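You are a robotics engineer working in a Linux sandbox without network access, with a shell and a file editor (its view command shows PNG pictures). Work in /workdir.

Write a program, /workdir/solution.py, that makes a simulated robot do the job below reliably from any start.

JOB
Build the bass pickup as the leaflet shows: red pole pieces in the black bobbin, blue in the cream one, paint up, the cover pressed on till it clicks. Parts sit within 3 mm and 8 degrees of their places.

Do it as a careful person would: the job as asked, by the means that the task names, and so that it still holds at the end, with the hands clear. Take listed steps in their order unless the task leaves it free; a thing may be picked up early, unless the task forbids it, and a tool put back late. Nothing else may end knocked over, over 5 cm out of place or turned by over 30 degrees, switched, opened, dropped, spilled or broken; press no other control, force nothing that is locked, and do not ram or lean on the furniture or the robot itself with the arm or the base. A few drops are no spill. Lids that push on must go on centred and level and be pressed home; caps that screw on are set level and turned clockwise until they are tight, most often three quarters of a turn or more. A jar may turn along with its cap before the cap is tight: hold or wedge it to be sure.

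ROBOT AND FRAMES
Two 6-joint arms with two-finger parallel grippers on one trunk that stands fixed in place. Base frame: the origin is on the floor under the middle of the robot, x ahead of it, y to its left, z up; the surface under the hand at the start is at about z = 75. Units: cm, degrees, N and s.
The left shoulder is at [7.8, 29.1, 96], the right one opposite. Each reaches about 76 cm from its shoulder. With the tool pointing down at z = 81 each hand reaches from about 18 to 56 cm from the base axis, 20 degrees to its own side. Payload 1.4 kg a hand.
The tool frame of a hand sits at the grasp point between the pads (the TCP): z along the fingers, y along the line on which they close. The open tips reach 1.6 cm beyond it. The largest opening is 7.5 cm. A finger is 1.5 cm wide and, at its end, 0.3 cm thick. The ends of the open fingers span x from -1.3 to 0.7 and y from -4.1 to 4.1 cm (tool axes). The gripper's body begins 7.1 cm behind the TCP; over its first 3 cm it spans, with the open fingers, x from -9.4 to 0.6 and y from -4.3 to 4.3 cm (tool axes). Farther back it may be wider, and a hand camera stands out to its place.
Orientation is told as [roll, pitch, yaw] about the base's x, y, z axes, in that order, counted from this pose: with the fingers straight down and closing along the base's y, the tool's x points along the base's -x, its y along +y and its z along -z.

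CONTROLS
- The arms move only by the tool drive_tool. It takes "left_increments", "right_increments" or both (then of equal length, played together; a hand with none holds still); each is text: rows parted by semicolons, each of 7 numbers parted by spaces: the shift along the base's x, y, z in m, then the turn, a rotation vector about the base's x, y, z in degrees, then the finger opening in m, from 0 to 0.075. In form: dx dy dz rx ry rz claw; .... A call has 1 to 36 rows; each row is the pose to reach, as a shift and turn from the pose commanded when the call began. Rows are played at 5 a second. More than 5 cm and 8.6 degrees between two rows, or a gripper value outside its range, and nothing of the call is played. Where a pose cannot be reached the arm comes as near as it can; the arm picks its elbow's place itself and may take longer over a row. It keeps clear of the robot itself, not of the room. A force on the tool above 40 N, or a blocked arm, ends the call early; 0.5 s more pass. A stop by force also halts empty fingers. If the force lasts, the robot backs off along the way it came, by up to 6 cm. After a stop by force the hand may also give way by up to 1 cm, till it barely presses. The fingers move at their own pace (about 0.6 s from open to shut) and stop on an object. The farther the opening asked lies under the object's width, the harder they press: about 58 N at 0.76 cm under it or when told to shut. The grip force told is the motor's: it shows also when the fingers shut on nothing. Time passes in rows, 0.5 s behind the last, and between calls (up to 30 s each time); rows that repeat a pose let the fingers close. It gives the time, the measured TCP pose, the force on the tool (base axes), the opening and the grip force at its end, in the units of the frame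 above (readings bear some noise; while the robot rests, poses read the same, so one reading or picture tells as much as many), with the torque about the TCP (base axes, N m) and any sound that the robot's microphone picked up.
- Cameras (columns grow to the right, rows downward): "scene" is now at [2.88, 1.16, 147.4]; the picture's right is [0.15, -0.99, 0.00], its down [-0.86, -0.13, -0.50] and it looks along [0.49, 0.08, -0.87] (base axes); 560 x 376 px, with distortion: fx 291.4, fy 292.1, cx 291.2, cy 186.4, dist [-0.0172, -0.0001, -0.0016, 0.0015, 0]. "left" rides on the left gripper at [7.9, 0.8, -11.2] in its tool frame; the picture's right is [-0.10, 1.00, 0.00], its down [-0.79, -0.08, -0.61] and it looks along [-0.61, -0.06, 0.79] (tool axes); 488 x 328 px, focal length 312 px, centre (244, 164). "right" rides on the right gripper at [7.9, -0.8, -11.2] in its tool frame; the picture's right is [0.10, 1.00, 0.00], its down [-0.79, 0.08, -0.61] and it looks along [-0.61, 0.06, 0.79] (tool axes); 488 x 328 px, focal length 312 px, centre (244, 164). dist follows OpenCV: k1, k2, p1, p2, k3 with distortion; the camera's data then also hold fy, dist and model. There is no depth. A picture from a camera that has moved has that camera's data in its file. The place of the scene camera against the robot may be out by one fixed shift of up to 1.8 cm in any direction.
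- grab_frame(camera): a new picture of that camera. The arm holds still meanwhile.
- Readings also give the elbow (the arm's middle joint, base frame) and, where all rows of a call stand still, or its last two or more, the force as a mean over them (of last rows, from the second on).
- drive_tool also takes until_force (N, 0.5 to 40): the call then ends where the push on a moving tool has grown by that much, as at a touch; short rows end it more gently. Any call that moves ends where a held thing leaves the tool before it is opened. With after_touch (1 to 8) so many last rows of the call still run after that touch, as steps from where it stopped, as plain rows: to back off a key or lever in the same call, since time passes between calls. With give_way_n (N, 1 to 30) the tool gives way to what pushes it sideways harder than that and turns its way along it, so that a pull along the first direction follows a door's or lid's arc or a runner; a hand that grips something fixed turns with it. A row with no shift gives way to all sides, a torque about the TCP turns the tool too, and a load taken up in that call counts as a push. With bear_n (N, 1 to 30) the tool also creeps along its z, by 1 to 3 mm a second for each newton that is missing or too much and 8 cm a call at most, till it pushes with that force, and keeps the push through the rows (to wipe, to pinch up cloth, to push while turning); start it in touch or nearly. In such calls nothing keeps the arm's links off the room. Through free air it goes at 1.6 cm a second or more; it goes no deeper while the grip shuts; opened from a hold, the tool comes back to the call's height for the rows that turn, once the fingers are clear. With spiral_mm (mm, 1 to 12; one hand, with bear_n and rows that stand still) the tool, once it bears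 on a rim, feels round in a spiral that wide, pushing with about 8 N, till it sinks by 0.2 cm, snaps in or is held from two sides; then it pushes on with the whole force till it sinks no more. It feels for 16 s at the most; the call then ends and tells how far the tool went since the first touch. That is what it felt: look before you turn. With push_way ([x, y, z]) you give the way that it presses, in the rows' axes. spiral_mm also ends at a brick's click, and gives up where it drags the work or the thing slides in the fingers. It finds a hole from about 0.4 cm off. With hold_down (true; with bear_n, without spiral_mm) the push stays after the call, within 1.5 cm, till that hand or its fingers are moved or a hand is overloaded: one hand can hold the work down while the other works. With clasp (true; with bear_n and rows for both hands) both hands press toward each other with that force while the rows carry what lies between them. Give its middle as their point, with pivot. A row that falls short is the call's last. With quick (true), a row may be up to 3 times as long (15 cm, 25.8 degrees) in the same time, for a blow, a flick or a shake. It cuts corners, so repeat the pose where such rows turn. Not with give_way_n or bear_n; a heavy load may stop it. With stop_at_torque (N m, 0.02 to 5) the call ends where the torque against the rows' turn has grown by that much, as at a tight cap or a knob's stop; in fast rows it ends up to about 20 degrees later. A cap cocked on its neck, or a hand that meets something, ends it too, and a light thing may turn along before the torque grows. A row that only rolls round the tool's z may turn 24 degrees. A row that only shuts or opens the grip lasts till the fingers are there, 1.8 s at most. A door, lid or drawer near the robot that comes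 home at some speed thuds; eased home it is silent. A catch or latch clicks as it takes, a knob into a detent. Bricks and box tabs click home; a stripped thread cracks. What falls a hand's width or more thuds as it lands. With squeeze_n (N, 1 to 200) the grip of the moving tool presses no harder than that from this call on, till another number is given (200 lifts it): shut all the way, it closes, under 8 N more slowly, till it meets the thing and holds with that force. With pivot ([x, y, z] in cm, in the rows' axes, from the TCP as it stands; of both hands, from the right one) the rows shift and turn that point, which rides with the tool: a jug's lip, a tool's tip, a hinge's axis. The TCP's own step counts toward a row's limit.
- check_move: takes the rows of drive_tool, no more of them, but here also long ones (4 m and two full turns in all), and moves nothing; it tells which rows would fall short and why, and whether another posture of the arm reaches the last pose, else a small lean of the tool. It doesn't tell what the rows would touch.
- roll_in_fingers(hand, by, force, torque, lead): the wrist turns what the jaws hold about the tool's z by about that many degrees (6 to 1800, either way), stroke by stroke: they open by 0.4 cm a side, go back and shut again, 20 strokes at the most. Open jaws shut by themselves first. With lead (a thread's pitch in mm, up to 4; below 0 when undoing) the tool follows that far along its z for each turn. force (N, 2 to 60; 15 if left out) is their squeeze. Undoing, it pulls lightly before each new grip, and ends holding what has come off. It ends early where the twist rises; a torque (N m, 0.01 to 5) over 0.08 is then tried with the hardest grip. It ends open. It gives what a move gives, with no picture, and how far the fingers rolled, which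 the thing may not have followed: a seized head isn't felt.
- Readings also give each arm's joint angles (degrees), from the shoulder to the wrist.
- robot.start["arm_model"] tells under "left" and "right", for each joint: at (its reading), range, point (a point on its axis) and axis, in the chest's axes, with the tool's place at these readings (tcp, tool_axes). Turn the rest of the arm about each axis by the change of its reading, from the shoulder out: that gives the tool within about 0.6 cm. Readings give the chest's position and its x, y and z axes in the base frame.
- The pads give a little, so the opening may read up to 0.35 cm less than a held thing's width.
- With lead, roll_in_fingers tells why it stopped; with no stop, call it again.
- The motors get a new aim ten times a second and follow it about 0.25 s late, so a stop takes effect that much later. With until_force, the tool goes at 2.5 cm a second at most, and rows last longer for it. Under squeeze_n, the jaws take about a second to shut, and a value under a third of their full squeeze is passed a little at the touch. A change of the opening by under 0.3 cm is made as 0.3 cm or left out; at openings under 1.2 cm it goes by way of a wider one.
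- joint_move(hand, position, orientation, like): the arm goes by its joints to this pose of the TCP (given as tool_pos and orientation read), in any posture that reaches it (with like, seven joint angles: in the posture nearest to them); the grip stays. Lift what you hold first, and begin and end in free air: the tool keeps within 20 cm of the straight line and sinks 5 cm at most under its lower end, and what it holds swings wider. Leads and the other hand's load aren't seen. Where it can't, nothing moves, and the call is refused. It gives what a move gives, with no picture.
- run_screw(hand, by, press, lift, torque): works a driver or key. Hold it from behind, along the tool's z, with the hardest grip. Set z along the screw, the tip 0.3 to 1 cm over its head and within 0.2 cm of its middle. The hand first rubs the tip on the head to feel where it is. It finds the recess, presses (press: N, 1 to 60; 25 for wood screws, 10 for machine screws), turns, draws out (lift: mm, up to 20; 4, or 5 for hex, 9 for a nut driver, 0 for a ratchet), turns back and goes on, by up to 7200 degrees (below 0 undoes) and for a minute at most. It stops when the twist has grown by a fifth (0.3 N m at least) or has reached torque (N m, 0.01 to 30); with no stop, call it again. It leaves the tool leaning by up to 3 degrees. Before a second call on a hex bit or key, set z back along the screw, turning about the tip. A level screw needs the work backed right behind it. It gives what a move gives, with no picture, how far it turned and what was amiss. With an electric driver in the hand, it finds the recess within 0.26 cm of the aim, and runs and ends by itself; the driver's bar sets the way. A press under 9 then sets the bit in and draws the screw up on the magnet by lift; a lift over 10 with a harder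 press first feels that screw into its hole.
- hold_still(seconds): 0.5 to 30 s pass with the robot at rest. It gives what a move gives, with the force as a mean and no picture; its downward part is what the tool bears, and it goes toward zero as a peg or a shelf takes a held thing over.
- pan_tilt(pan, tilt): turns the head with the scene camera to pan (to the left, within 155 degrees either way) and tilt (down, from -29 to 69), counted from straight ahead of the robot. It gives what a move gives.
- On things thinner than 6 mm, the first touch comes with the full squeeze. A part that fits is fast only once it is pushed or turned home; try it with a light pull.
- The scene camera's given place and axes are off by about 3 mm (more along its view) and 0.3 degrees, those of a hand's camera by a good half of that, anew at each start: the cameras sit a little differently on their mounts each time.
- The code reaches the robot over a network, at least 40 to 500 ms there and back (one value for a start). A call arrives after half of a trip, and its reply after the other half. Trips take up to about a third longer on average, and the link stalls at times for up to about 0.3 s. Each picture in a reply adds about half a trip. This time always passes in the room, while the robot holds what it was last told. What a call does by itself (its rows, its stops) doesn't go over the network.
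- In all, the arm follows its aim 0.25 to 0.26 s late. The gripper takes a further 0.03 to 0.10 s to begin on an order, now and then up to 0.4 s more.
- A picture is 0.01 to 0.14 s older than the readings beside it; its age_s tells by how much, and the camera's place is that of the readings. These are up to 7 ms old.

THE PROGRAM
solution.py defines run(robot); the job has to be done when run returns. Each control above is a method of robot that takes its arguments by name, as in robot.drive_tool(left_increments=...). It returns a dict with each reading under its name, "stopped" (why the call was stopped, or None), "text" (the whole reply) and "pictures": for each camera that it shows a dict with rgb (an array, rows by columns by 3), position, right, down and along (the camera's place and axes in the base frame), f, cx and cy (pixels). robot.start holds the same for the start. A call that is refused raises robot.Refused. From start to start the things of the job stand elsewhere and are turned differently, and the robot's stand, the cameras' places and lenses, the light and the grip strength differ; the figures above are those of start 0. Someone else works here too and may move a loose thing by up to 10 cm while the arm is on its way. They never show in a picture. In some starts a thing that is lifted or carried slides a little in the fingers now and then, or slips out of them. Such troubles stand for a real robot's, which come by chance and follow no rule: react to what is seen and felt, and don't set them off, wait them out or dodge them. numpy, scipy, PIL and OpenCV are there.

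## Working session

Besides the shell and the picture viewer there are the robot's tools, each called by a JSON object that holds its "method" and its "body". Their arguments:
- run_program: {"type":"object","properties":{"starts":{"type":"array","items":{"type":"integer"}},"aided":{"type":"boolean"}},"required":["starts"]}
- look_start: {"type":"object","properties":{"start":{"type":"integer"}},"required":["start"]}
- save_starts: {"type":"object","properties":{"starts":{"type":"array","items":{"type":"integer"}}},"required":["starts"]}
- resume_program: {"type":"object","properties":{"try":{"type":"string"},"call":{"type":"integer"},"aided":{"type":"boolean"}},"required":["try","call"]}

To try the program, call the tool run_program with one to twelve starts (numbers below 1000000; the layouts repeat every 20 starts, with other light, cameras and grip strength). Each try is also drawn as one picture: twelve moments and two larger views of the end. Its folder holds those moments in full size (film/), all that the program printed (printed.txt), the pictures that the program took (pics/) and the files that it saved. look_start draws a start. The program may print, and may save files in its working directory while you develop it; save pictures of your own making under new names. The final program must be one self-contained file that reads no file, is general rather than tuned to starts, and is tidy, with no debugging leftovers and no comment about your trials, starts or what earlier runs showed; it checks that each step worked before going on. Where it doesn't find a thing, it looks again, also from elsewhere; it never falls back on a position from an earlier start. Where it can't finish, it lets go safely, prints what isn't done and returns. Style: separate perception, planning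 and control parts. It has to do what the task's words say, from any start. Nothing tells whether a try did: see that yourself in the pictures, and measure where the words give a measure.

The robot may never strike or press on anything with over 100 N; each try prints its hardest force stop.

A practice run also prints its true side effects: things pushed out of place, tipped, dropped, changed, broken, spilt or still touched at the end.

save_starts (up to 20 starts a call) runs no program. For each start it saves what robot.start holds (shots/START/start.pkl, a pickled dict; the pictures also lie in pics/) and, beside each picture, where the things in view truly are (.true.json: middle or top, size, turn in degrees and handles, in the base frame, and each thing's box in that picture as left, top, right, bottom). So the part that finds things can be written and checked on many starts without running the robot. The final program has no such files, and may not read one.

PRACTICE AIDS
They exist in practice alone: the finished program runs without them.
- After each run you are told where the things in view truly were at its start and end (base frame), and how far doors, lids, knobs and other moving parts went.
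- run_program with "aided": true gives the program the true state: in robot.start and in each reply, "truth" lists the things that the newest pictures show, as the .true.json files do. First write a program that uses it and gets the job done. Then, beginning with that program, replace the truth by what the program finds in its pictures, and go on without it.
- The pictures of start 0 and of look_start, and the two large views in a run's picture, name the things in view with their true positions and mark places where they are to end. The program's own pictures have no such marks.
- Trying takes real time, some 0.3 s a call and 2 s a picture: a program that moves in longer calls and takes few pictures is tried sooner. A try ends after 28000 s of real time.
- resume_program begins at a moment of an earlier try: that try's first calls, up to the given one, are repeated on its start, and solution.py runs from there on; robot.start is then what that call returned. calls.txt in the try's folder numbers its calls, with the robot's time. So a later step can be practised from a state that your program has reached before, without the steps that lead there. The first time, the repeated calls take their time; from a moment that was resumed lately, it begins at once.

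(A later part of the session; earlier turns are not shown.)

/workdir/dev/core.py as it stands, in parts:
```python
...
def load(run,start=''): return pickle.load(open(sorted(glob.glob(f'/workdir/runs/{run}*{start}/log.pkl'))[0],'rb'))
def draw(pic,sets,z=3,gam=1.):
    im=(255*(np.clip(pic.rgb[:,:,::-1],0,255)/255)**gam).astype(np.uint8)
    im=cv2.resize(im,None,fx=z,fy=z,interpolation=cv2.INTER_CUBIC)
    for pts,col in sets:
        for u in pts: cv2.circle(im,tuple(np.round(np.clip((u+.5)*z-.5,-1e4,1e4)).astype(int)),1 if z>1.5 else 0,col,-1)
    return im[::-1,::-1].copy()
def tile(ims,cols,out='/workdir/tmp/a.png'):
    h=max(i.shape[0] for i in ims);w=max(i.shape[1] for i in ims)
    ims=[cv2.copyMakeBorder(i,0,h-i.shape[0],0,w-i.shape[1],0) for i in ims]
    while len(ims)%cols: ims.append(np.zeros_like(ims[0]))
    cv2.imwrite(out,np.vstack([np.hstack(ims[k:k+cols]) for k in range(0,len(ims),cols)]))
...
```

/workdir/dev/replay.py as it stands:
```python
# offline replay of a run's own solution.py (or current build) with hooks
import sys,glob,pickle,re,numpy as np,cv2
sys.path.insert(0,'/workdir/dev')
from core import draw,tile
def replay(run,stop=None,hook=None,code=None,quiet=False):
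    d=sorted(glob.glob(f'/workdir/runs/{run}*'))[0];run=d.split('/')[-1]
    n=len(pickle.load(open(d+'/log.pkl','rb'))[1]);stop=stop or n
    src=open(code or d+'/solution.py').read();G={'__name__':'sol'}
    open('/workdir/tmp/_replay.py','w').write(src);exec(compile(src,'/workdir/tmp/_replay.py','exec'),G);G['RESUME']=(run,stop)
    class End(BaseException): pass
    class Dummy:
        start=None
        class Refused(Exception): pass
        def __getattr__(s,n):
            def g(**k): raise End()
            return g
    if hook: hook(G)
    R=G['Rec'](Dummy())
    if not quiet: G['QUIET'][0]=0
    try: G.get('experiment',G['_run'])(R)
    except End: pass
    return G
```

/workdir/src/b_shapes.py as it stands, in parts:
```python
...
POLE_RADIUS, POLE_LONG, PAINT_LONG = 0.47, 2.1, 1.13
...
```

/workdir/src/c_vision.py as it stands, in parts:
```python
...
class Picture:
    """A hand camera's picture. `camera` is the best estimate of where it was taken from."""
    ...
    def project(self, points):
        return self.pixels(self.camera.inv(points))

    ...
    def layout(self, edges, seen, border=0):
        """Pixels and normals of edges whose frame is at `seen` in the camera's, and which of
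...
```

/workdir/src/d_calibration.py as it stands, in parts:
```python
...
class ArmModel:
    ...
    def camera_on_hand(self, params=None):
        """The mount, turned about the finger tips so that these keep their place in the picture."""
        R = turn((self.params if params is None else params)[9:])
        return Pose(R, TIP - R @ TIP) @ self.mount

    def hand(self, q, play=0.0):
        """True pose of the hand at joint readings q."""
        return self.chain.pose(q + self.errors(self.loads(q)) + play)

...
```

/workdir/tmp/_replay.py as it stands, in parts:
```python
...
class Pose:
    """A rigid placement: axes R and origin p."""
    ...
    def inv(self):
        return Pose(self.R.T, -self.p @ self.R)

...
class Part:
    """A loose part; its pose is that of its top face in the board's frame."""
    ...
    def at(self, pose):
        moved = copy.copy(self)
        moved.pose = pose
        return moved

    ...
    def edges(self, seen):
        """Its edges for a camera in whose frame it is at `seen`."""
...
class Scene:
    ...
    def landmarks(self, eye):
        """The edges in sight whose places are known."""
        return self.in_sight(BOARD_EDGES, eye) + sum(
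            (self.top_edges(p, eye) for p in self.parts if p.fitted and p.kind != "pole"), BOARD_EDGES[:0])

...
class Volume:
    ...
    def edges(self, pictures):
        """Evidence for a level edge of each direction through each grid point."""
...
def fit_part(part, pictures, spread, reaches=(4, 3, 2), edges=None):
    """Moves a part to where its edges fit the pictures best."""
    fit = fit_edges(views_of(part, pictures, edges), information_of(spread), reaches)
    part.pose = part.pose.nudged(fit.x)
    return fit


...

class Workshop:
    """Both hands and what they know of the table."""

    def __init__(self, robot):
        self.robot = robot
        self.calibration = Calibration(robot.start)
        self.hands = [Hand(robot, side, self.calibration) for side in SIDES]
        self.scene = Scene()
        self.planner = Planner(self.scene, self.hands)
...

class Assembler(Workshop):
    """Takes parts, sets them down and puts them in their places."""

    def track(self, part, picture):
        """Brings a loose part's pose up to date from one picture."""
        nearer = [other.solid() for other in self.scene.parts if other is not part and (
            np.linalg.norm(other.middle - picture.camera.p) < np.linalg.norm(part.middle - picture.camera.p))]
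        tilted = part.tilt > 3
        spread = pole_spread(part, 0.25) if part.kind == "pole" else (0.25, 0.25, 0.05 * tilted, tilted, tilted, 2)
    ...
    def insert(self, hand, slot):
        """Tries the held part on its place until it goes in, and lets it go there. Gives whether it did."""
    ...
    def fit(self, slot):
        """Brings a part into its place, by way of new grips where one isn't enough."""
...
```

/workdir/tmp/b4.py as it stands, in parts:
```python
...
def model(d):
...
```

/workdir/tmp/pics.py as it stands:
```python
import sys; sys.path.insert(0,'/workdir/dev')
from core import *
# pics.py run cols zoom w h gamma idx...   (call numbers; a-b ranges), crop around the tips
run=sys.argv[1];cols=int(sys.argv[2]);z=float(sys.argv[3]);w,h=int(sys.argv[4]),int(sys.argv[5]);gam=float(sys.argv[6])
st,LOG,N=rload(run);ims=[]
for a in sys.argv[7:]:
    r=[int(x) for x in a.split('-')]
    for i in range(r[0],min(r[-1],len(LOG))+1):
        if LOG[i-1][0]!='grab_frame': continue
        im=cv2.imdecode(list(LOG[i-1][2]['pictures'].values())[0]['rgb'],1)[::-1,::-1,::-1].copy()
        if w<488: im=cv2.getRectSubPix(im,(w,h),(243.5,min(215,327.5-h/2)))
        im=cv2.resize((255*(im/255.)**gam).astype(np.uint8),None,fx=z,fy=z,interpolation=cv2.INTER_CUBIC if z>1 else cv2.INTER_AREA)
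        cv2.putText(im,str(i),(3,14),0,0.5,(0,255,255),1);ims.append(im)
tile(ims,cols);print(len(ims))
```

```bash
cd /workdir && grep -v "grasp \|ref \|  ray" runs/019_start10/printed.txt | cut -c1-130 | head -100
```

```text
[87] track [-0.8  0.4 -0.   0.  -0.  -0. ] 54 66 0.86
[89] track [-0.2 -0.6 -0.   0.  -0.  -0. ] 49 66 0.87
[89] pick error [ 1.61 -0.2  -0.75] lag 2.91
[96] LOOK 256 342 [ 0.8  1.5 -3.6  0.3  0.3 -0.3]
[96] trial [-1.2  4.3 15.8  1.9  1.1 -0.3] lag -0.72
[98] trial [ 1.8 -1.1 19.3  0.5 -1.4  0. ] lag 3.11
[100] PECK [-0.18 -0.55  9.03] sunk 2.86 lag 2.53 [-1.4 -0.2  0.4] aim [0. 0.]
[102] lowered 0.1 [-0.2 -0.1  9.  -1.3 -0.   0.3] 12.16
[104] PECK [ 0.1  -0.19  5.  ] sunk 6.93 lag -0.85 [-0.8  0.1  0.8] aim [0.   0.02]
[106] lowered 0.4 [-0.   0.3  3.9 -0.6  0.4  0.7] 1.96
[109] in place [ 0.1 -0.  -1.1 -1.6 -0.2  0. ] 41 66 0.79
[109] PLAN red pole True left 6.04 yaw -16.25 pitch 0.0 roll 0.0 2.3
[112] track [-0.9 -0.9 -0.   0.  -0.   0. ] 53 68 0.85
[114] track [-0.1 -0.5 -0.   0.  -0.   0. ] 48 68 0.88
[114] pick error [ 1.44  1.28 -0.81] lag 3.54
[116] track [ 0.   0.6 -0.   0.  -0.   0. ] 48 68 0.87
[116] pick error [-0.25  1.13  0.53] lag 2.69
[123] trial [ 1.2  3.8 21.7  3.5 -1.9  0.3] lag 2.66
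[125] trial [-0.6 -0.8 14.8  4.9 -8.3  0.3] lag 2.41
[127] PECK [-1.3   0.91  9.  ] sunk 2.89 lag 4.64 [ 1.5 -0.4 -0. ] aim [0. 0.]
[129] PECK [-0.05  0.75 11.73] sunk 0.2 lag 6.98 [ 0.9 -0.2 -0. ] aim [0.01 0.08]
[131] PECK [ 1.86  1.66 14.42] sunk -2.61 lag 7.05 [ 1.9 -1.8 -0.3] aim [ 0.01 -0.11]
[133] PECK [ 0.49  0.03 11.91] sunk 0.06 lag 5.04 [-0.3  0.3 -0.5] aim [-0.03 -0.17]
[135] PECK [-1.13 -0.41 12.24] sunk -0.36 lag 5.42 [-1.4  0.8 -0.2] aim [-0.21 -0.14]
[137] PECK [-0.72 -1.17 11.88] sunk 0.08 lag 5.1 [-0.4  0.2 -0.2] aim [-0.18 -0.14]
[139] PECK [ 0.81 -0.17 11.79] sunk 0.13 lag 5.56 [ 0.8 -0.6 -0.3] aim [-0.19 -0.1 ]
[141] PECK [-0.54 -0.97  9.87] sunk 2.12 lag 5.72 [-0.1  0.2 -0.2] aim [-0.24 -0.05]
[143] PECK [-0.89 -0.45 11.92] sunk -0.04 lag 7.25 [-1.4  0.6  0.1] aim [-0.25 -0.06]
[145] PECK [ 0.85 -0.34 14.39] sunk -2.44 lag 7.29 [-0.5 -0.3 -0.2] aim [-0.19 -0.1 ]
[147] PECK [ 0.09  0.5  11.75] sunk 0.23 lag 5.12 [-0.2  0.1 -0.2] aim [-0.24 -0.05]
[149] PECK [ 0.32  0.26 12.12] sunk -0.28 lag 5.55 [ 1.6 -1.5 -0.2] aim [-0.18 -0.14]
[151] LOOK 251 336 [-1.   0.9 -4.  -0.5  0.7  0.4]
[151] PECK [-1.71 -0.67  9.48] sunk 2.45 lag 5.18 [-0.6  0.6  0.2] aim [-0.14 -0.24]
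[153] PECK [-0.61 -0.51 12.26] sunk -0.32 lag 7.48 [-0.5  0.5 -0.2] aim [-0.03 -0.41]
[155] PECK [ 2.17  1.05 14.34] sunk -2.43 lag 7.03 [ 1.1 -0.3 -0. ] aim [ 0.07 -0.47]
[157] LOOK 244 342 [-0.5  0.2 -4.3 -0.4  0.6  0.1]
[157] PECK [-0.61 -0.14  9.51] sunk 2.43 lag 5.17 [-0.1 -0.8 -0.2] aim [-0.51  0.14]
[157] set down [6.93 5.04 2.13] 5 pitch -14.52
[162] down 0.04 21 0.46
[168] LOOK 161 220 [-3.3  1.9  3.   0.6  0.7  0. ]
[170] inspected red pole [6.53 4.34 1.05] [-0.15 -0.43 -0.14] 0 [-0. -0.  1.] 0.83
[170] PLAN red pole True left 7.7 yaw -27.35 pitch -10.0 roll 0.0 2.3
[173] track [-1.6  0.  -0.  -0.  -0.   0. ] 54 66 0.87
[175] track [ 1.  -0.4 -0.   0.  -0.  -0. ] 49 66 0.82
[175] pick error [0.69 1.64 3.66] lag 4.08
[177] track [ 0. -0. -0.  0. -0.  0.] 49 66 0.8
[177] pick error [-0.06  0.11  0.59] lag 3.9
[184] trial [ 1.2  3.7 23.3  4.4  1.8  0.6] lag 4.27
[186] trial [-0.  -0.2 14.1 -3.1 -1.   0.3] lag 3.26
[188] PECK [-0.78 -0.86 10.06] sunk 1.83 lag 3.64 [ 1.2  0.8 -0.4] aim [0. 0.]
[190] PECK [ 0.86  0.33 11.17] sunk 0.81 lag 4.68 [ 0.2  0.1 -0.4] aim [0.05 0.11]
[192] PECK [-2.66  4.89  9.05] sunk 2.45 lag 0.47 [12.5  7.8  0.2] aim [ 0.04 -0.02]
[194] PECK [ 0.37 -1.24 15.48] sunk -3.59 lag 7.24 [ 0.7  1.2 -1. ] aim [ 0.04 -0.02]
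[196] PECK [-1.04  1.41  5.84] sunk 6.01 lag 0.31 [ 1.3  1.7 -0.9] aim [ 0.04 -0.02]
[196] lowered 0.65 [-0.4  0.9  5.8  1.3  1.7 -0.9] 3.57
[199] in place [ 0.4  0.3 -0.1  0.2 -0.1 -0. ] 34 66 0.57
[199] PLAN red pole True left 6.46 yaw -23.07 pitch 0.0 roll 0.0 2.3
[202] track [-0.2  0.4 -0.   0.  -0.  -0. ] 47 66 0.8
[204] track [-0.  -0.2 -0.   0.  -0.  -0. ] 49 66 0.83
[204] pick error [0.74 0.02 0.15] lag 2.29
[211] trial [ 0.8  2.7 22.1  0.1 -0.1  0.6] lag 1.58
[213] trial [-0.3 -0.5 15.4 -2.6  2.2 -0.1] lag 1.92
[215] PECK [0.44 1.67 4.79] sunk 7.01 lag 0.42 [ 2.7 -0.9  0.1] aim [0. 0.]
[217] lowered 0.1 [ 0.8  0.5  1.7  1.8 -1.2  0.2] 3.3
[220] in place [ 0.9 -0.7 -0.2  0.7 -0.6 -0. ] 49 66 0.65
[220] PLAN red pole True left 2.34 yaw -1.55 pitch 0.0 roll 0.0 2.3
[223] track [-0.3  3.8 -0.   0.  -0.   0. ] 55 68 0.82
[225] LOOK 14 14 [-1.3 -0.4 -1.1  0.2  0.6 -0.3]
[225] track [-4.3 -0.7 -0.   0.  -0.   0. ] 46 68 0.82
[225] pick error [ 1.66  0.41 -2.14] lag 3.28
[227] LOOK 14 14 [ 0. -0. -0. -0.  0. -0.]
[227] track [-0.1  0.5 -0.   0.  -0.  -0. ] 46 68 0.8
[227] pick error [ 0.12 -0.12 -0.78] lag 2.88
[229] LOOK 14 14 [-0.  0. -0.  0.  0.  0.]
[234] trial [ 1.5  3.1 21.5  1.9 -0.8  0.3] lag 3.27
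[236] trial [ 0.1  0.8 14.1 -0.1  0.6  0.1] lag 2.46
[238] PECK [ 0.24 -0.15 10.65] sunk 0.87 lag 6.75 [-9.2  2.  -0.2] aim [0. 0.]
[240] PECK [0.57 1.77 8.57] sunk 3.33 lag 2.62 [ 1.2 -0.6 -0.3] aim [-0.18 -0.08]
[242] lowered 0.6 [ 2.1  1.8  9.9  0.8 -0.3 -0.4] 7.05
[244] PECK [-1.91  0.05 15.91] sunk -4.03 lag 8.24 [ 0.9 -1.3 -0.6] aim [-0.18 -0.08]
[246] PECK [ 0.7   0.22 11.77] sunk 0.03 lag 5.5 [ 2.8 -0.1 -0.5] aim [-0.18 -0.08]
[248] PECK [-0.65  0.46 11.82] sunk -0.03 lag 5.4 [ 2.7 -1.5 -0.2] aim [-0.3  -0.07]
[250] PECK [ 0.45 -0.2  11.3 ] sunk 0.53 lag 5.04 [ 2.  -0.9 -0.2] aim [-0.14 -0.28]
[252] PECK [-0.27 -0.27 11.55] sunk 0.36 lag 5.35 [ 0.5 -1.1  0.1] aim [-0.28 -0.27]
[254] PECK [ 0.85  0.02 11.78] sunk -0.02 lag 5.72 [ 3.4 -0.7 -0.2] aim [-0.12 -0.53]
[256] PECK [ 0.09  0.57 11.37] sunk 0.47 lag 5.15 [-1.2 -1.8  0. ] aim [-0.31 -0.44]
[258] PECK [ 0.56  0.21 11.82] sunk 0.05 lag 5.53 [ 1.5 -1.  -0.1] aim [-0.2  -0.57]
[260] PECK [ 0.4   0.2  11.77] sunk 0.08 lag 5.48 [ 1.9 -0.5 -0.1] aim [-0.28 -0.54]
[262] PECK [2.55 1.75 4.19] sunk 7.3 lag 5.27 [-10.9   2.4   0.8] aim [-0.31 -0.62]
Traceback (most recent call last):
  File "solution.py", line 2014, in run
    try: globals().get('experiment',_run)(R)
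         ~~~~~~~~~~~~~~~~~~~~~~~~~~~~~~~~^^^
  File "solution.py", line 2023, in experiment
    for s in todo: A.fit(s)
                   ~~~~~^^^
  File "solution.py", line 1944, in fit
    if self.insert(hand, slot):
       ~~~~~~~~~~~^^^^^^^^^^^^
  File "solution.py", line 1879, in insert
```

```bash
cd /workdir && cat > tmp/d2.py <<'E'
# overlays of sight(): run calls...
import sys; sys.path.insert(0,'/workdir/dev')
from replay import *
ims=[];want=[int(a) for a in sys.argv[2:]];Z=5
def hook(G):
    A=G['Assembler'];o=A.sight
    def sight(s,hand,slot):
        p=o(s,hand,slot);n=len(G['LOG'])
        if n in want:
            part=hand.load;seen=p.camera.inv@part.pose
            px,_,u=p.layout(part.edges(seen),seen);sets=[(px[u],(0,255,0))]
            px,_,u=p.layout(s.scene.landmarks(p.camera.p),p.camera.inv);sets.append((px[u],(255,255,0)))
            im=draw(p,sets if not __import__('os').environ.get('RAW') else [],Z,0.7);c=(np.array([487,327])-p.project(part.middle))*Z
            im=cv2.getRectSubPix(im,(330,400),(float(c[0]),float(c[1])));cv2.putText(im,str(n),(3,14),0,0.5,(0,255,255),1);ims.append(im)
        return p
    A.sight=sight
try: replay(sys.argv[1],max(want),hook=hook,quiet=True)
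except Exception as e: print(e)
tile(ims,4)
E
python3 tmp/d2.py 019 98 125 127 129 131 141 238 252 | tail -1
```

```text
[252]    ray [-0.19 -0.1 ]
```

View /workdir/tmp/a.png

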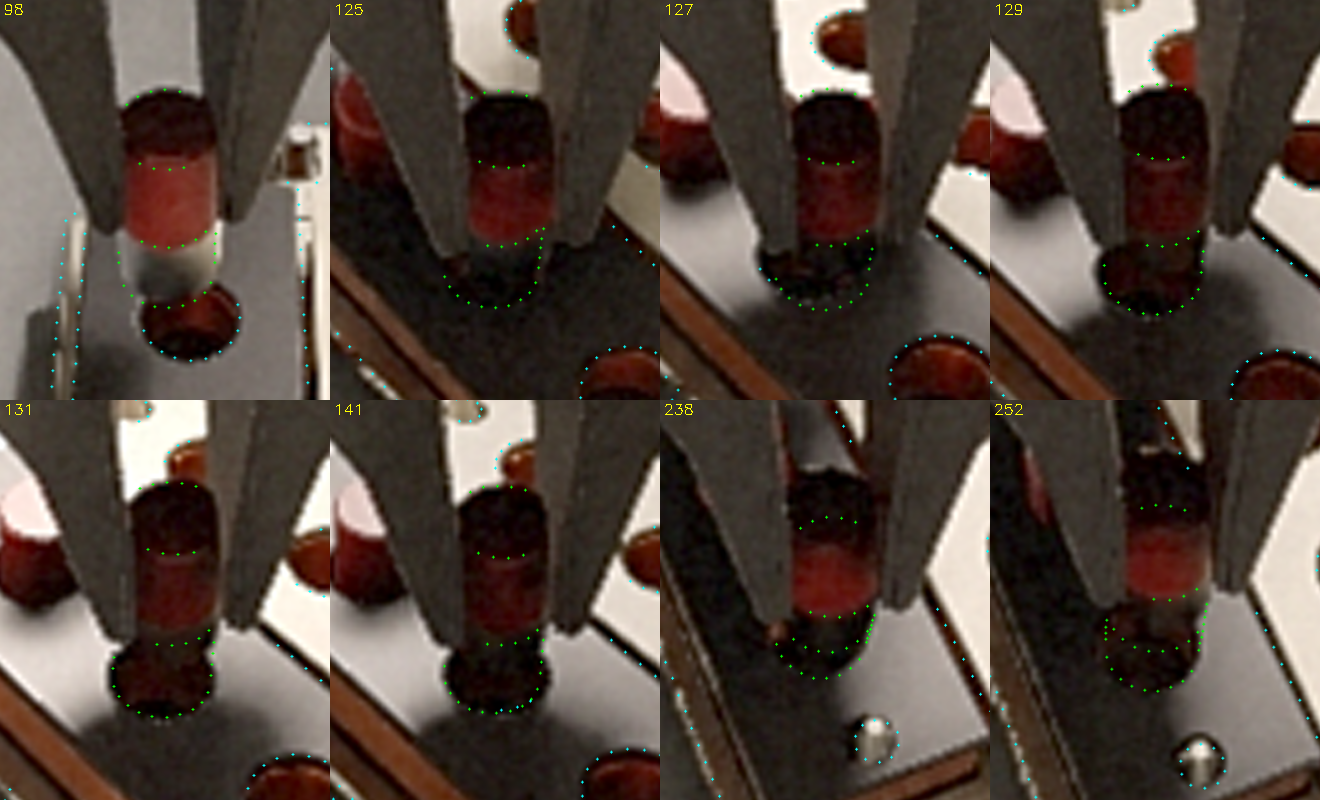

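```bash
cd /workdir && python3 tmp/pics.py 019 8 2.6 64 84 0.7 89-98 116-127 177-188 204-215 227-238
```

```text
29
```

View /workdir/tmp/a.png

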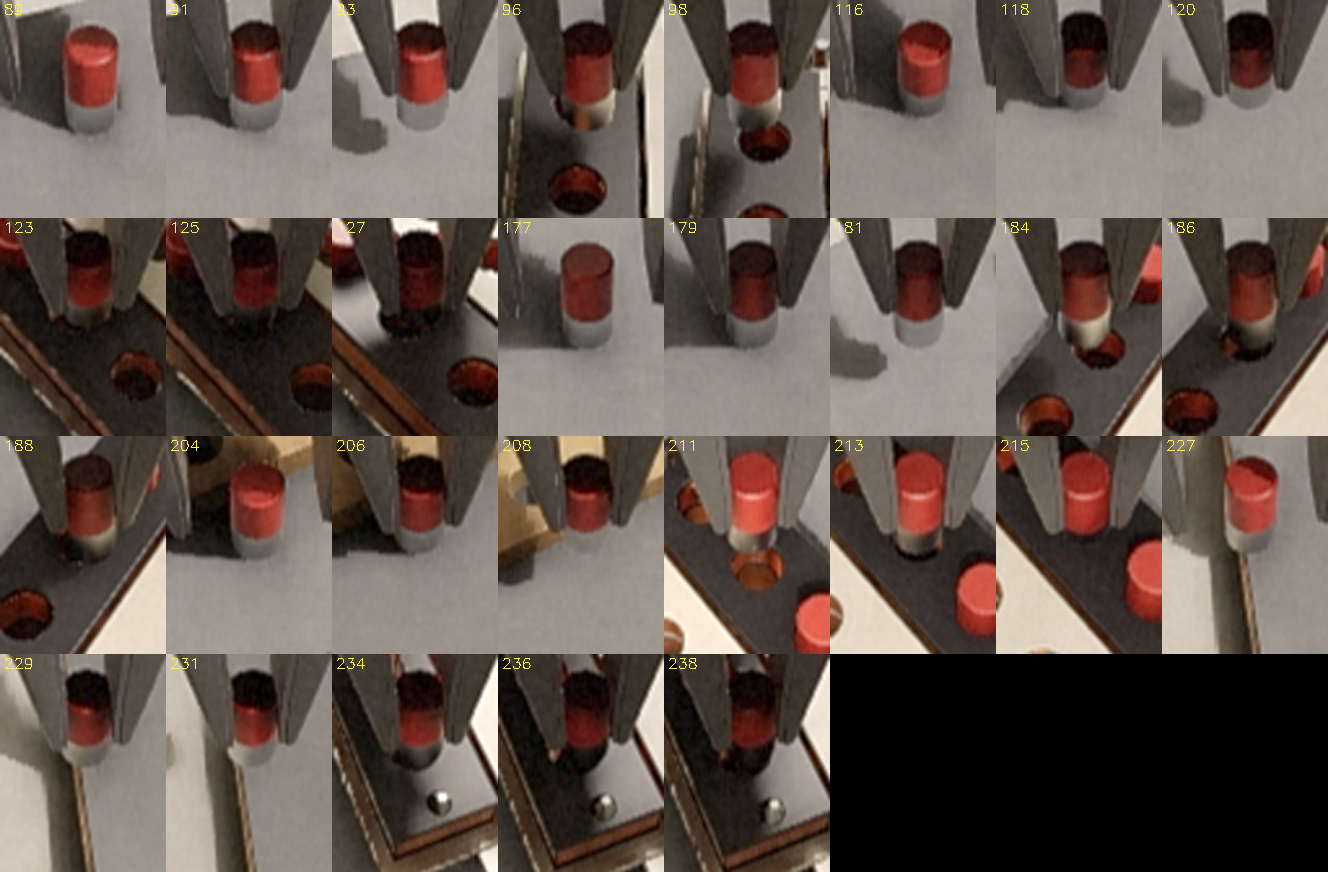

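```bash
cd /workdir && cat > tmp/d3.py <<'E'
# stability of the held-pole fit with paint edges only
import sys; sys.path.insert(0,'/workdir/dev')
from replay import *
data=[]
def hook(G):
    W=G['Workshop'];o=W.measure_grasp
    def mg(hand,picture):
        if hand.load.kind=='pole':
            data.append((len(G['LOG']),picture.rgb.astype(np.uint8),picture.clear,picture.focal,picture.centre,hand.load.colour,[(p.R,p.p) for p in (hand.first_grasp,hand.model.camera_on_hand())]))
        return o(hand,picture)
    W.measure_grasp=staticmethod(mg)
try: replay(sys.argv[1],hook=hook,quiet=True)
except Exception as e: print(e)
pickle.dump(data,open('/workdir/tmp/held.pkl','wb'))
E
python3 tmp/d3.py 019 | tail -1
cat > tmp/d4.py <<'E'
import sys; sys.path.insert(0,'/workdir/dev')
from core import *
data=pickle.load(open('/workdir/tmp/held.pkl','rb'));ims=[]
tw=lambda t:np.round(np.r_[t[:3]*10,np.degrees(t[3:])],1)
for n,rgb,clear,f,c,col,(g,cam) in data:
    cam=Pose(*cam)
    P=Picture(dict(rgb=rgb,f=f,cx=c[0]+.5,cy=c[1]+.5,right=cam.R[:,0],down=cam.R[:,1],along=cam.R[:,2],position=cam.p));P.clear=clear
    if n in (91,118,179,206,229): first=Pose(*g);print()
    part=Part('pole',col,first);e=part.edges(P.camera.inv@first);e=e[e.points[:,2]>-PAINT_LONG-.01]
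    o=[]
    for sp in ((.08,.04,.03,.3,.3,0),(.08,.04,.03,.3,4,0)):
        q=part.at(first);fit=fit_part(q,[P],sp,(4,3,2),e)
        o+= [tw(fit.x)[:5],fit.matched,fit.shown,np.round(P.project(q.foot)-P.project(part.foot),1)]
    print(n,*o)
    if str(n) in sys.argv:
        px,_,u=P.layout(e,P.camera.inv@q.pose);im=draw(P,[(px[u],(0,255,0))],7,.7);cc=(np.array([487,327])-P.project(part.middle))*7
        ims.append(cv2.getRectSubPix(im,(260,380),(float(cc[0]),float(cc[1]))))
if ims: tile(ims,5)
E
python3 tmp/d4.py 91 93 98 118 129 179 188 229 238 252
```

```text
the red pole isn't in the fingers as it should be

91 [-0.7 -0.  -0.1  0.  -0. ] 14 15 [0.1 1.4] [-0.6 -0.1 -0.1  0.  -1.3] 14 15 [0.1 2. ]
93 [-0.7 -0.  -0.1  0.  -0. ] 15 15 [0.1 1.3] [-0.6 -0.1 -0.1  0.  -0.9] 15 15 [0.1 1.8]
96 [-0.8 -0.1 -0.1  0.  -0. ] 11 15 [0.1 1.6] [-0.8 -0.1 -0.1  0.   0.2] 11 15 [0.1 1.5]
98 [-0.8 -0.  -0.1  0.  -0. ] 10 15 [0.1 1.5] [-0.9 -0.1 -0.1  0.   0.9] 11 15 [0.  1.1]
100 [-0.6  0.1 -0.1 -0.  -0. ] 9 14 [0.2 1.2] [-0.8  0.  -0.1 -0.   1.4] 10 14 [0.2 0.7]
102 [-0.7  0.1 -0.1 -0.  -0. ] 9 14 [0.3 1.3] [-0.9  0.  -0.1 -0.   1.1] 10 14 [0.2 1. ]
104 [-0.9  0.  -0.1 -0.  -0. ] 6 14 [0.2 1.7] [-1.   0.  -0.1 -0.   0.3] 7 14 [0.2 1.7]
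106 [-0.8  0.  -0.1  0.  -0. ] 8 14 [0.2 1.4] [-0.8 -0.  -0.1 -0.  -0.6] 8 14 [0.2 1.8]

118 [1.3 0.  0.1 0.  0. ] 7 14 [-0.2 -2.4] [-1.5  0.  -0.1 -0.  -2.9] 9 13 [0.6 4.6]
120 [ 1.4 -0.   0.1 -0.   0. ] 7 16 [-0.3 -2.5] [ 1.4  0.2  0.1 -0.   2.6] 11 16 [-0.1 -4.2]
123 [ 0.8 -0.   0.1 -0.   0. ] 5 14 [-0.2 -1.5] [-1.3  0.  -0.1 -0.  -2.2] 8 13 [0.5 3.8]
125 [0.8 0.  0.1 0.  0. ] 5 14 [-0.1 -1.5] [-0.9  0.  -0.1 -0.  -3.6] 4 13 [0.5 3.9]
127 [-1.6  0.  -0.2 -0.  -0. ] 11 13 [0.4 3. ] [-1.5 -0.  -0.1 -0.  -1.1] 11 14 [0.3 3.5]
129 [-1.7 -0.  -0.2  0.  -0. ] 12 14 [0.3 3.1] [-1.7 -0.  -0.2  0.  -0.6] 12 14 [0.3 3.5]
131 [-1.7 -0.1 -0.2  0.  -0. ] 11 14 [0.2 3.2] [-1.7 -0.1 -0.2  0.  -0.9] 11 14 [0.3 3.7]
133 [-1.8 -0.  -0.2  0.  -0. ] 10 14 [0.3 3.2] [-1.2 -0.  -0.1  0.  -0.8] 3 14 [0.3 2.7]
135 [-1.8 -0.  -0.2  0.  -0. ] 13 14 [0.4 3.3] [-1.7  0.  -0.2 -0.  -1.2] 11 13 [0.5 3.9]
137 [-1.6 -0.  -0.2  0.   0. ] 10 14 [0.3 3. ] [-1.6 -0.  -0.2  0.   0.1] 10 14 [0.3 3. ]
139 [-1.7  0.1 -0.2 -0.   0. ] 12 14 [0.5 3.1] [-1.7  0.1 -0.2 -0.   0.1] 11 14 [0.5 3. ]
141 [-1.7 -0.  -0.2  0.  -0. ] 11 14 [0.3 3.2] [-1.7 -0.  -0.2  0.  -1.1] 12 14 [0.4 3.8]
143 [ 0.5 -0.1  0.   0.   0. ] 5 13 [-0.3 -0.9] [ 0.3 -0.   0.   0.   1.2] 4 14 [-0.2 -1.3]
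145 [ 0.6 -0.1  0.   0.   0. ] 6 14 [-0.3 -1. ] [ 0.6 -0.   0.   0.   1.7] 4 14 [-0.3 -2.1]
147 [-1.8 -0.1 -0.2  0.  -0. ] 11 14 [0.2 3.3] [-1.8  0.  -0.2 -0.  -0.8] 12 13 [0.4 3.7]
149 [-1.8 -0.1 -0.2  0.  -0. ] 12 14 [0.2 3.3] [-1.7 -0.  -0.2  0.  -1.2] 12 13 [0.4 3.9]
151 [-1.8 -0.  -0.2  0.  -0. ] 13 14 [0.3 3.4] [ 0.3 -0.   0.   0.   2. ] 4 14 [-0.3 -1.8]
153 [-1.9 -0.1 -0.2  0.  -0. ] 10 14 [0.2 3.4] [-1.8 -0.1 -0.2 -0.  -1.9] 11 14 [0.4 4.5]
155 [0.2 0.  0.  0.  0. ] 2 14 [-0.  -0.4] [-0.4 -0.  -0.   0.  -1.5] 2 14 [0.1 1.7]
157 [ 0.4 -0.1  0.   0.  -0. ] 6 14 [-0.2 -0.8] [ 0.4 -0.1  0.   0.  -0.1] 6 14 [-0.2 -0.7]
160 [ 1.1  0.1  0.1 -0.   0. ] 7 16 [-0.1 -2. ] [ 1.   0.1  0.1 -0.   2. ] 10 16 [-0.1 -3.2]
162 [-0.5  0.  -0.  -0.  -0. ] 2 15 [0.1 0.9] [ 0.1  0.   0.   0.  -2.3] 5 15 [0.2 1.4]

179 [-0.3 -0.  -0.  -0.  -0. ] 13 16 [0.1 0.6] [-0.3 -0.  -0.  -0.  -0.2] 13 16 [0.1 0.6]
181 [-0.3 -0.  -0.  -0.  -0. ] 12 16 [0.  0.5] [-0.2 -0.  -0.  -0.  -0.6] 12 16 [0.1 0.8]
184 [-0.4  0.  -0.  -0.   0. ] 13 15 [0.1 0.7] [-0.4  0.  -0.  -0.   0.1] 13 15 [0.1 0.7]
186 [-0.3  0.1 -0.  -0.   0. ] 13 15 [0.3 0.6] [-0.3  0.1 -0.  -0.   0.1] 13 16 [0.3 0.5]
188 [-1.1 -0.  -0.1  0.  -0. ] 11 14 [0.2 2.1] [-1.1 -0.  -0.1  0.  -0.4] 11 14 [0.2 2.3]
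190 [ 0.3 -0.1  0.   0.   0. ] 6 15 [-0.3 -0.6] [ 0.3 -0.1  0.   0.   0.6] 6 16 [-0.3 -0.8]
192 [-0.9 -0.1 -0.1  0.  -0. ] 6 16 [0.1 1.6] [-0.7 -0.1 -0.1  0.  -2. ] 6 16 [0.1 2.5]
194 [ 0.9  0.1  0.1 -0.   0. ] 8 17 [-0.  -1.8] [ 0.8  0.1  0.1 -0.   1.2] 8 17 [-0.1 -2.2]
196 [ 1.1 -0.1  0.1  0.   0. ] 5 17 [-0.4 -2. ] [ 0.1  0.   0.  -0.  -1.2] 3 16 [0.1 0.5]

206 [-1.3 -0.  -0.1 -0.  -0. ] 11 14 [0.2 2.4] [-1.2 -0.1 -0.1  0.  -1.8] 11 13 [0.2 3.3]
208 [-1.3  0.  -0.1 -0.  -0. ] 12 14 [0.3 2.4] [-1.2 -0.  -0.1  0.  -1.7] 13 14 [0.4 3.3]
211 [-1.2 -0.  -0.1 -0.  -0. ] 14 14 [0.2 2.3] [-1.2 -0.  -0.1 -0.  -0.5] 14 14 [0.2 2.5]
213 [-1.2  0.  -0.1 -0.  -0. ] 13 14 [0.3 2.2] [-1.2  0.  -0.1 -0.  -0.3] 14 14 [0.3 2.3]
215 [-1.2  0.  -0.1 -0.  -0. ] 14 14 [0.3 2.2] [-1.2  0.  -0.1 -0.  -0.4] 14 14 [0.3 2.4]
217 [-1.2  0.  -0.1 -0.  -0. ] 13 14 [0.3 2.3] [-1.2  0.  -0.1 -0.  -0.6] 13 14 [0.3 2.6]

229 [-0.8 -0.  -0.1  0.  -0. ] 8 14 [0.1 1.6] [-0.7  0.  -0.  -0.  -3.2] 12 14 [0.4 3.3]
231 [-0.8 -0.  -0.1  0.  -0. ] 7 14 [0.1 1.5] [-0.7  0.1 -0.  -0.  -3.4] 11 14 [0.5 3.4]
234 [-0.8  0.1 -0.1 -0.  -0. ] 11 14 [0.3 1.4] [-0.9  0.1 -0.1 -0.   1.2] 12 14 [0.2 0.8]
236 [-0.7 -0.  -0.1 -0.  -0. ] 9 14 [0.1 1.4] [-0.5  0.1 -0.  -0.  -2.3] 10 14 [0.4 2.5]
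238 [-0.9  0.1 -0.1 -0.  -0. ] 9 14 [0.4 1.5] [-0.5  0.1 -0.  -0.  -3. ] 9 15 [0.5 2.8]
240 [-1.   0.1 -0.1 -0.  -0. ] 11 15 [0.4 1.9] [-0.9  0.1 -0.1 -0.  -1. ] 11 15 [0.4 2.3]
242 [-1.   0.1 -0.1 -0.  -0. ] 10 15 [0.4 1.9] [-0.9  0.  -0.1 -0.  -1.4] 11 15 [0.4 2.5]
244 [-0.9  0.  -0.1 -0.  -0. ] 6 14 [0.2 1.6] [-0.9 -0.  -0.1 -0.   0.4] 8 14 [0.1 1.5]
246 [-0.9  0.1 -0.1 -0.  -0. ] 12 15 [0.3 1.7] [-0.7  0.1 -0.  -0.  -2. ] 12 15 [0.5 2.6]
248 [-0.9 -0.  -0.1 -0.  -0. ] 10 15 [0.1 1.7] [-0.9 -0.1 -0.1 -0.  -0.5] 10 14 [0.1 1.9]
250 [-0.9 -0.1 -0.1  0.  -0. ] 10 14 [0.1 1.7] [-0.9 -0.1 -0.1 -0.  -0.7] 9 14 [0.1 2. ]
252 [-0.7 -0.1 -0.1  0.  -0. ] 8 15 [-0.   1.3] [-0.4 -0.1 -0.   0.  -2.6] 8 15 [0.1 2.4]
254 [-1.  -0.  -0.1  0.  -0. ] 7 14 [0.2 1.8] [-0.8  0.  -0.1  0.  -1.4] 7 14 [0.3 2.4]
256 [-0.9 -0.  -0.1  0.  -0. ] 10 14 [0.2 1.7] [-0.9  0.  -0.1  0.  -0.6] 10 14 [0.2 2. ]
258 [-0.9 -0.  -0.1  0.  -0. ] 8 14 [0.1 1.6] [-0.7 -0.  -0.1  0.  -1.4] 8 14 [0.2 2.2]
260 [-0.7  0.1 -0.1 -0.  -0. ] 7 14 [0.3 1.2] [-0.7  0.1 -0.1 -0.   0.6] 9 14 [0.2 0.9]
262 [-0.8  0.1 -0.1 -0.  -0. ] 7 15 [0.4 1.4] [-0.7  0.1 -0.1 -0.   1.3] 9 14 [0.2 0.5]
264 [-0.9  0.  -0.1  0.  -0. ] 9 14 [0.2 1.7] [-1.   0.1 -0.1 -0.  -2.3] 10 15 [0.5 3.2]
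```

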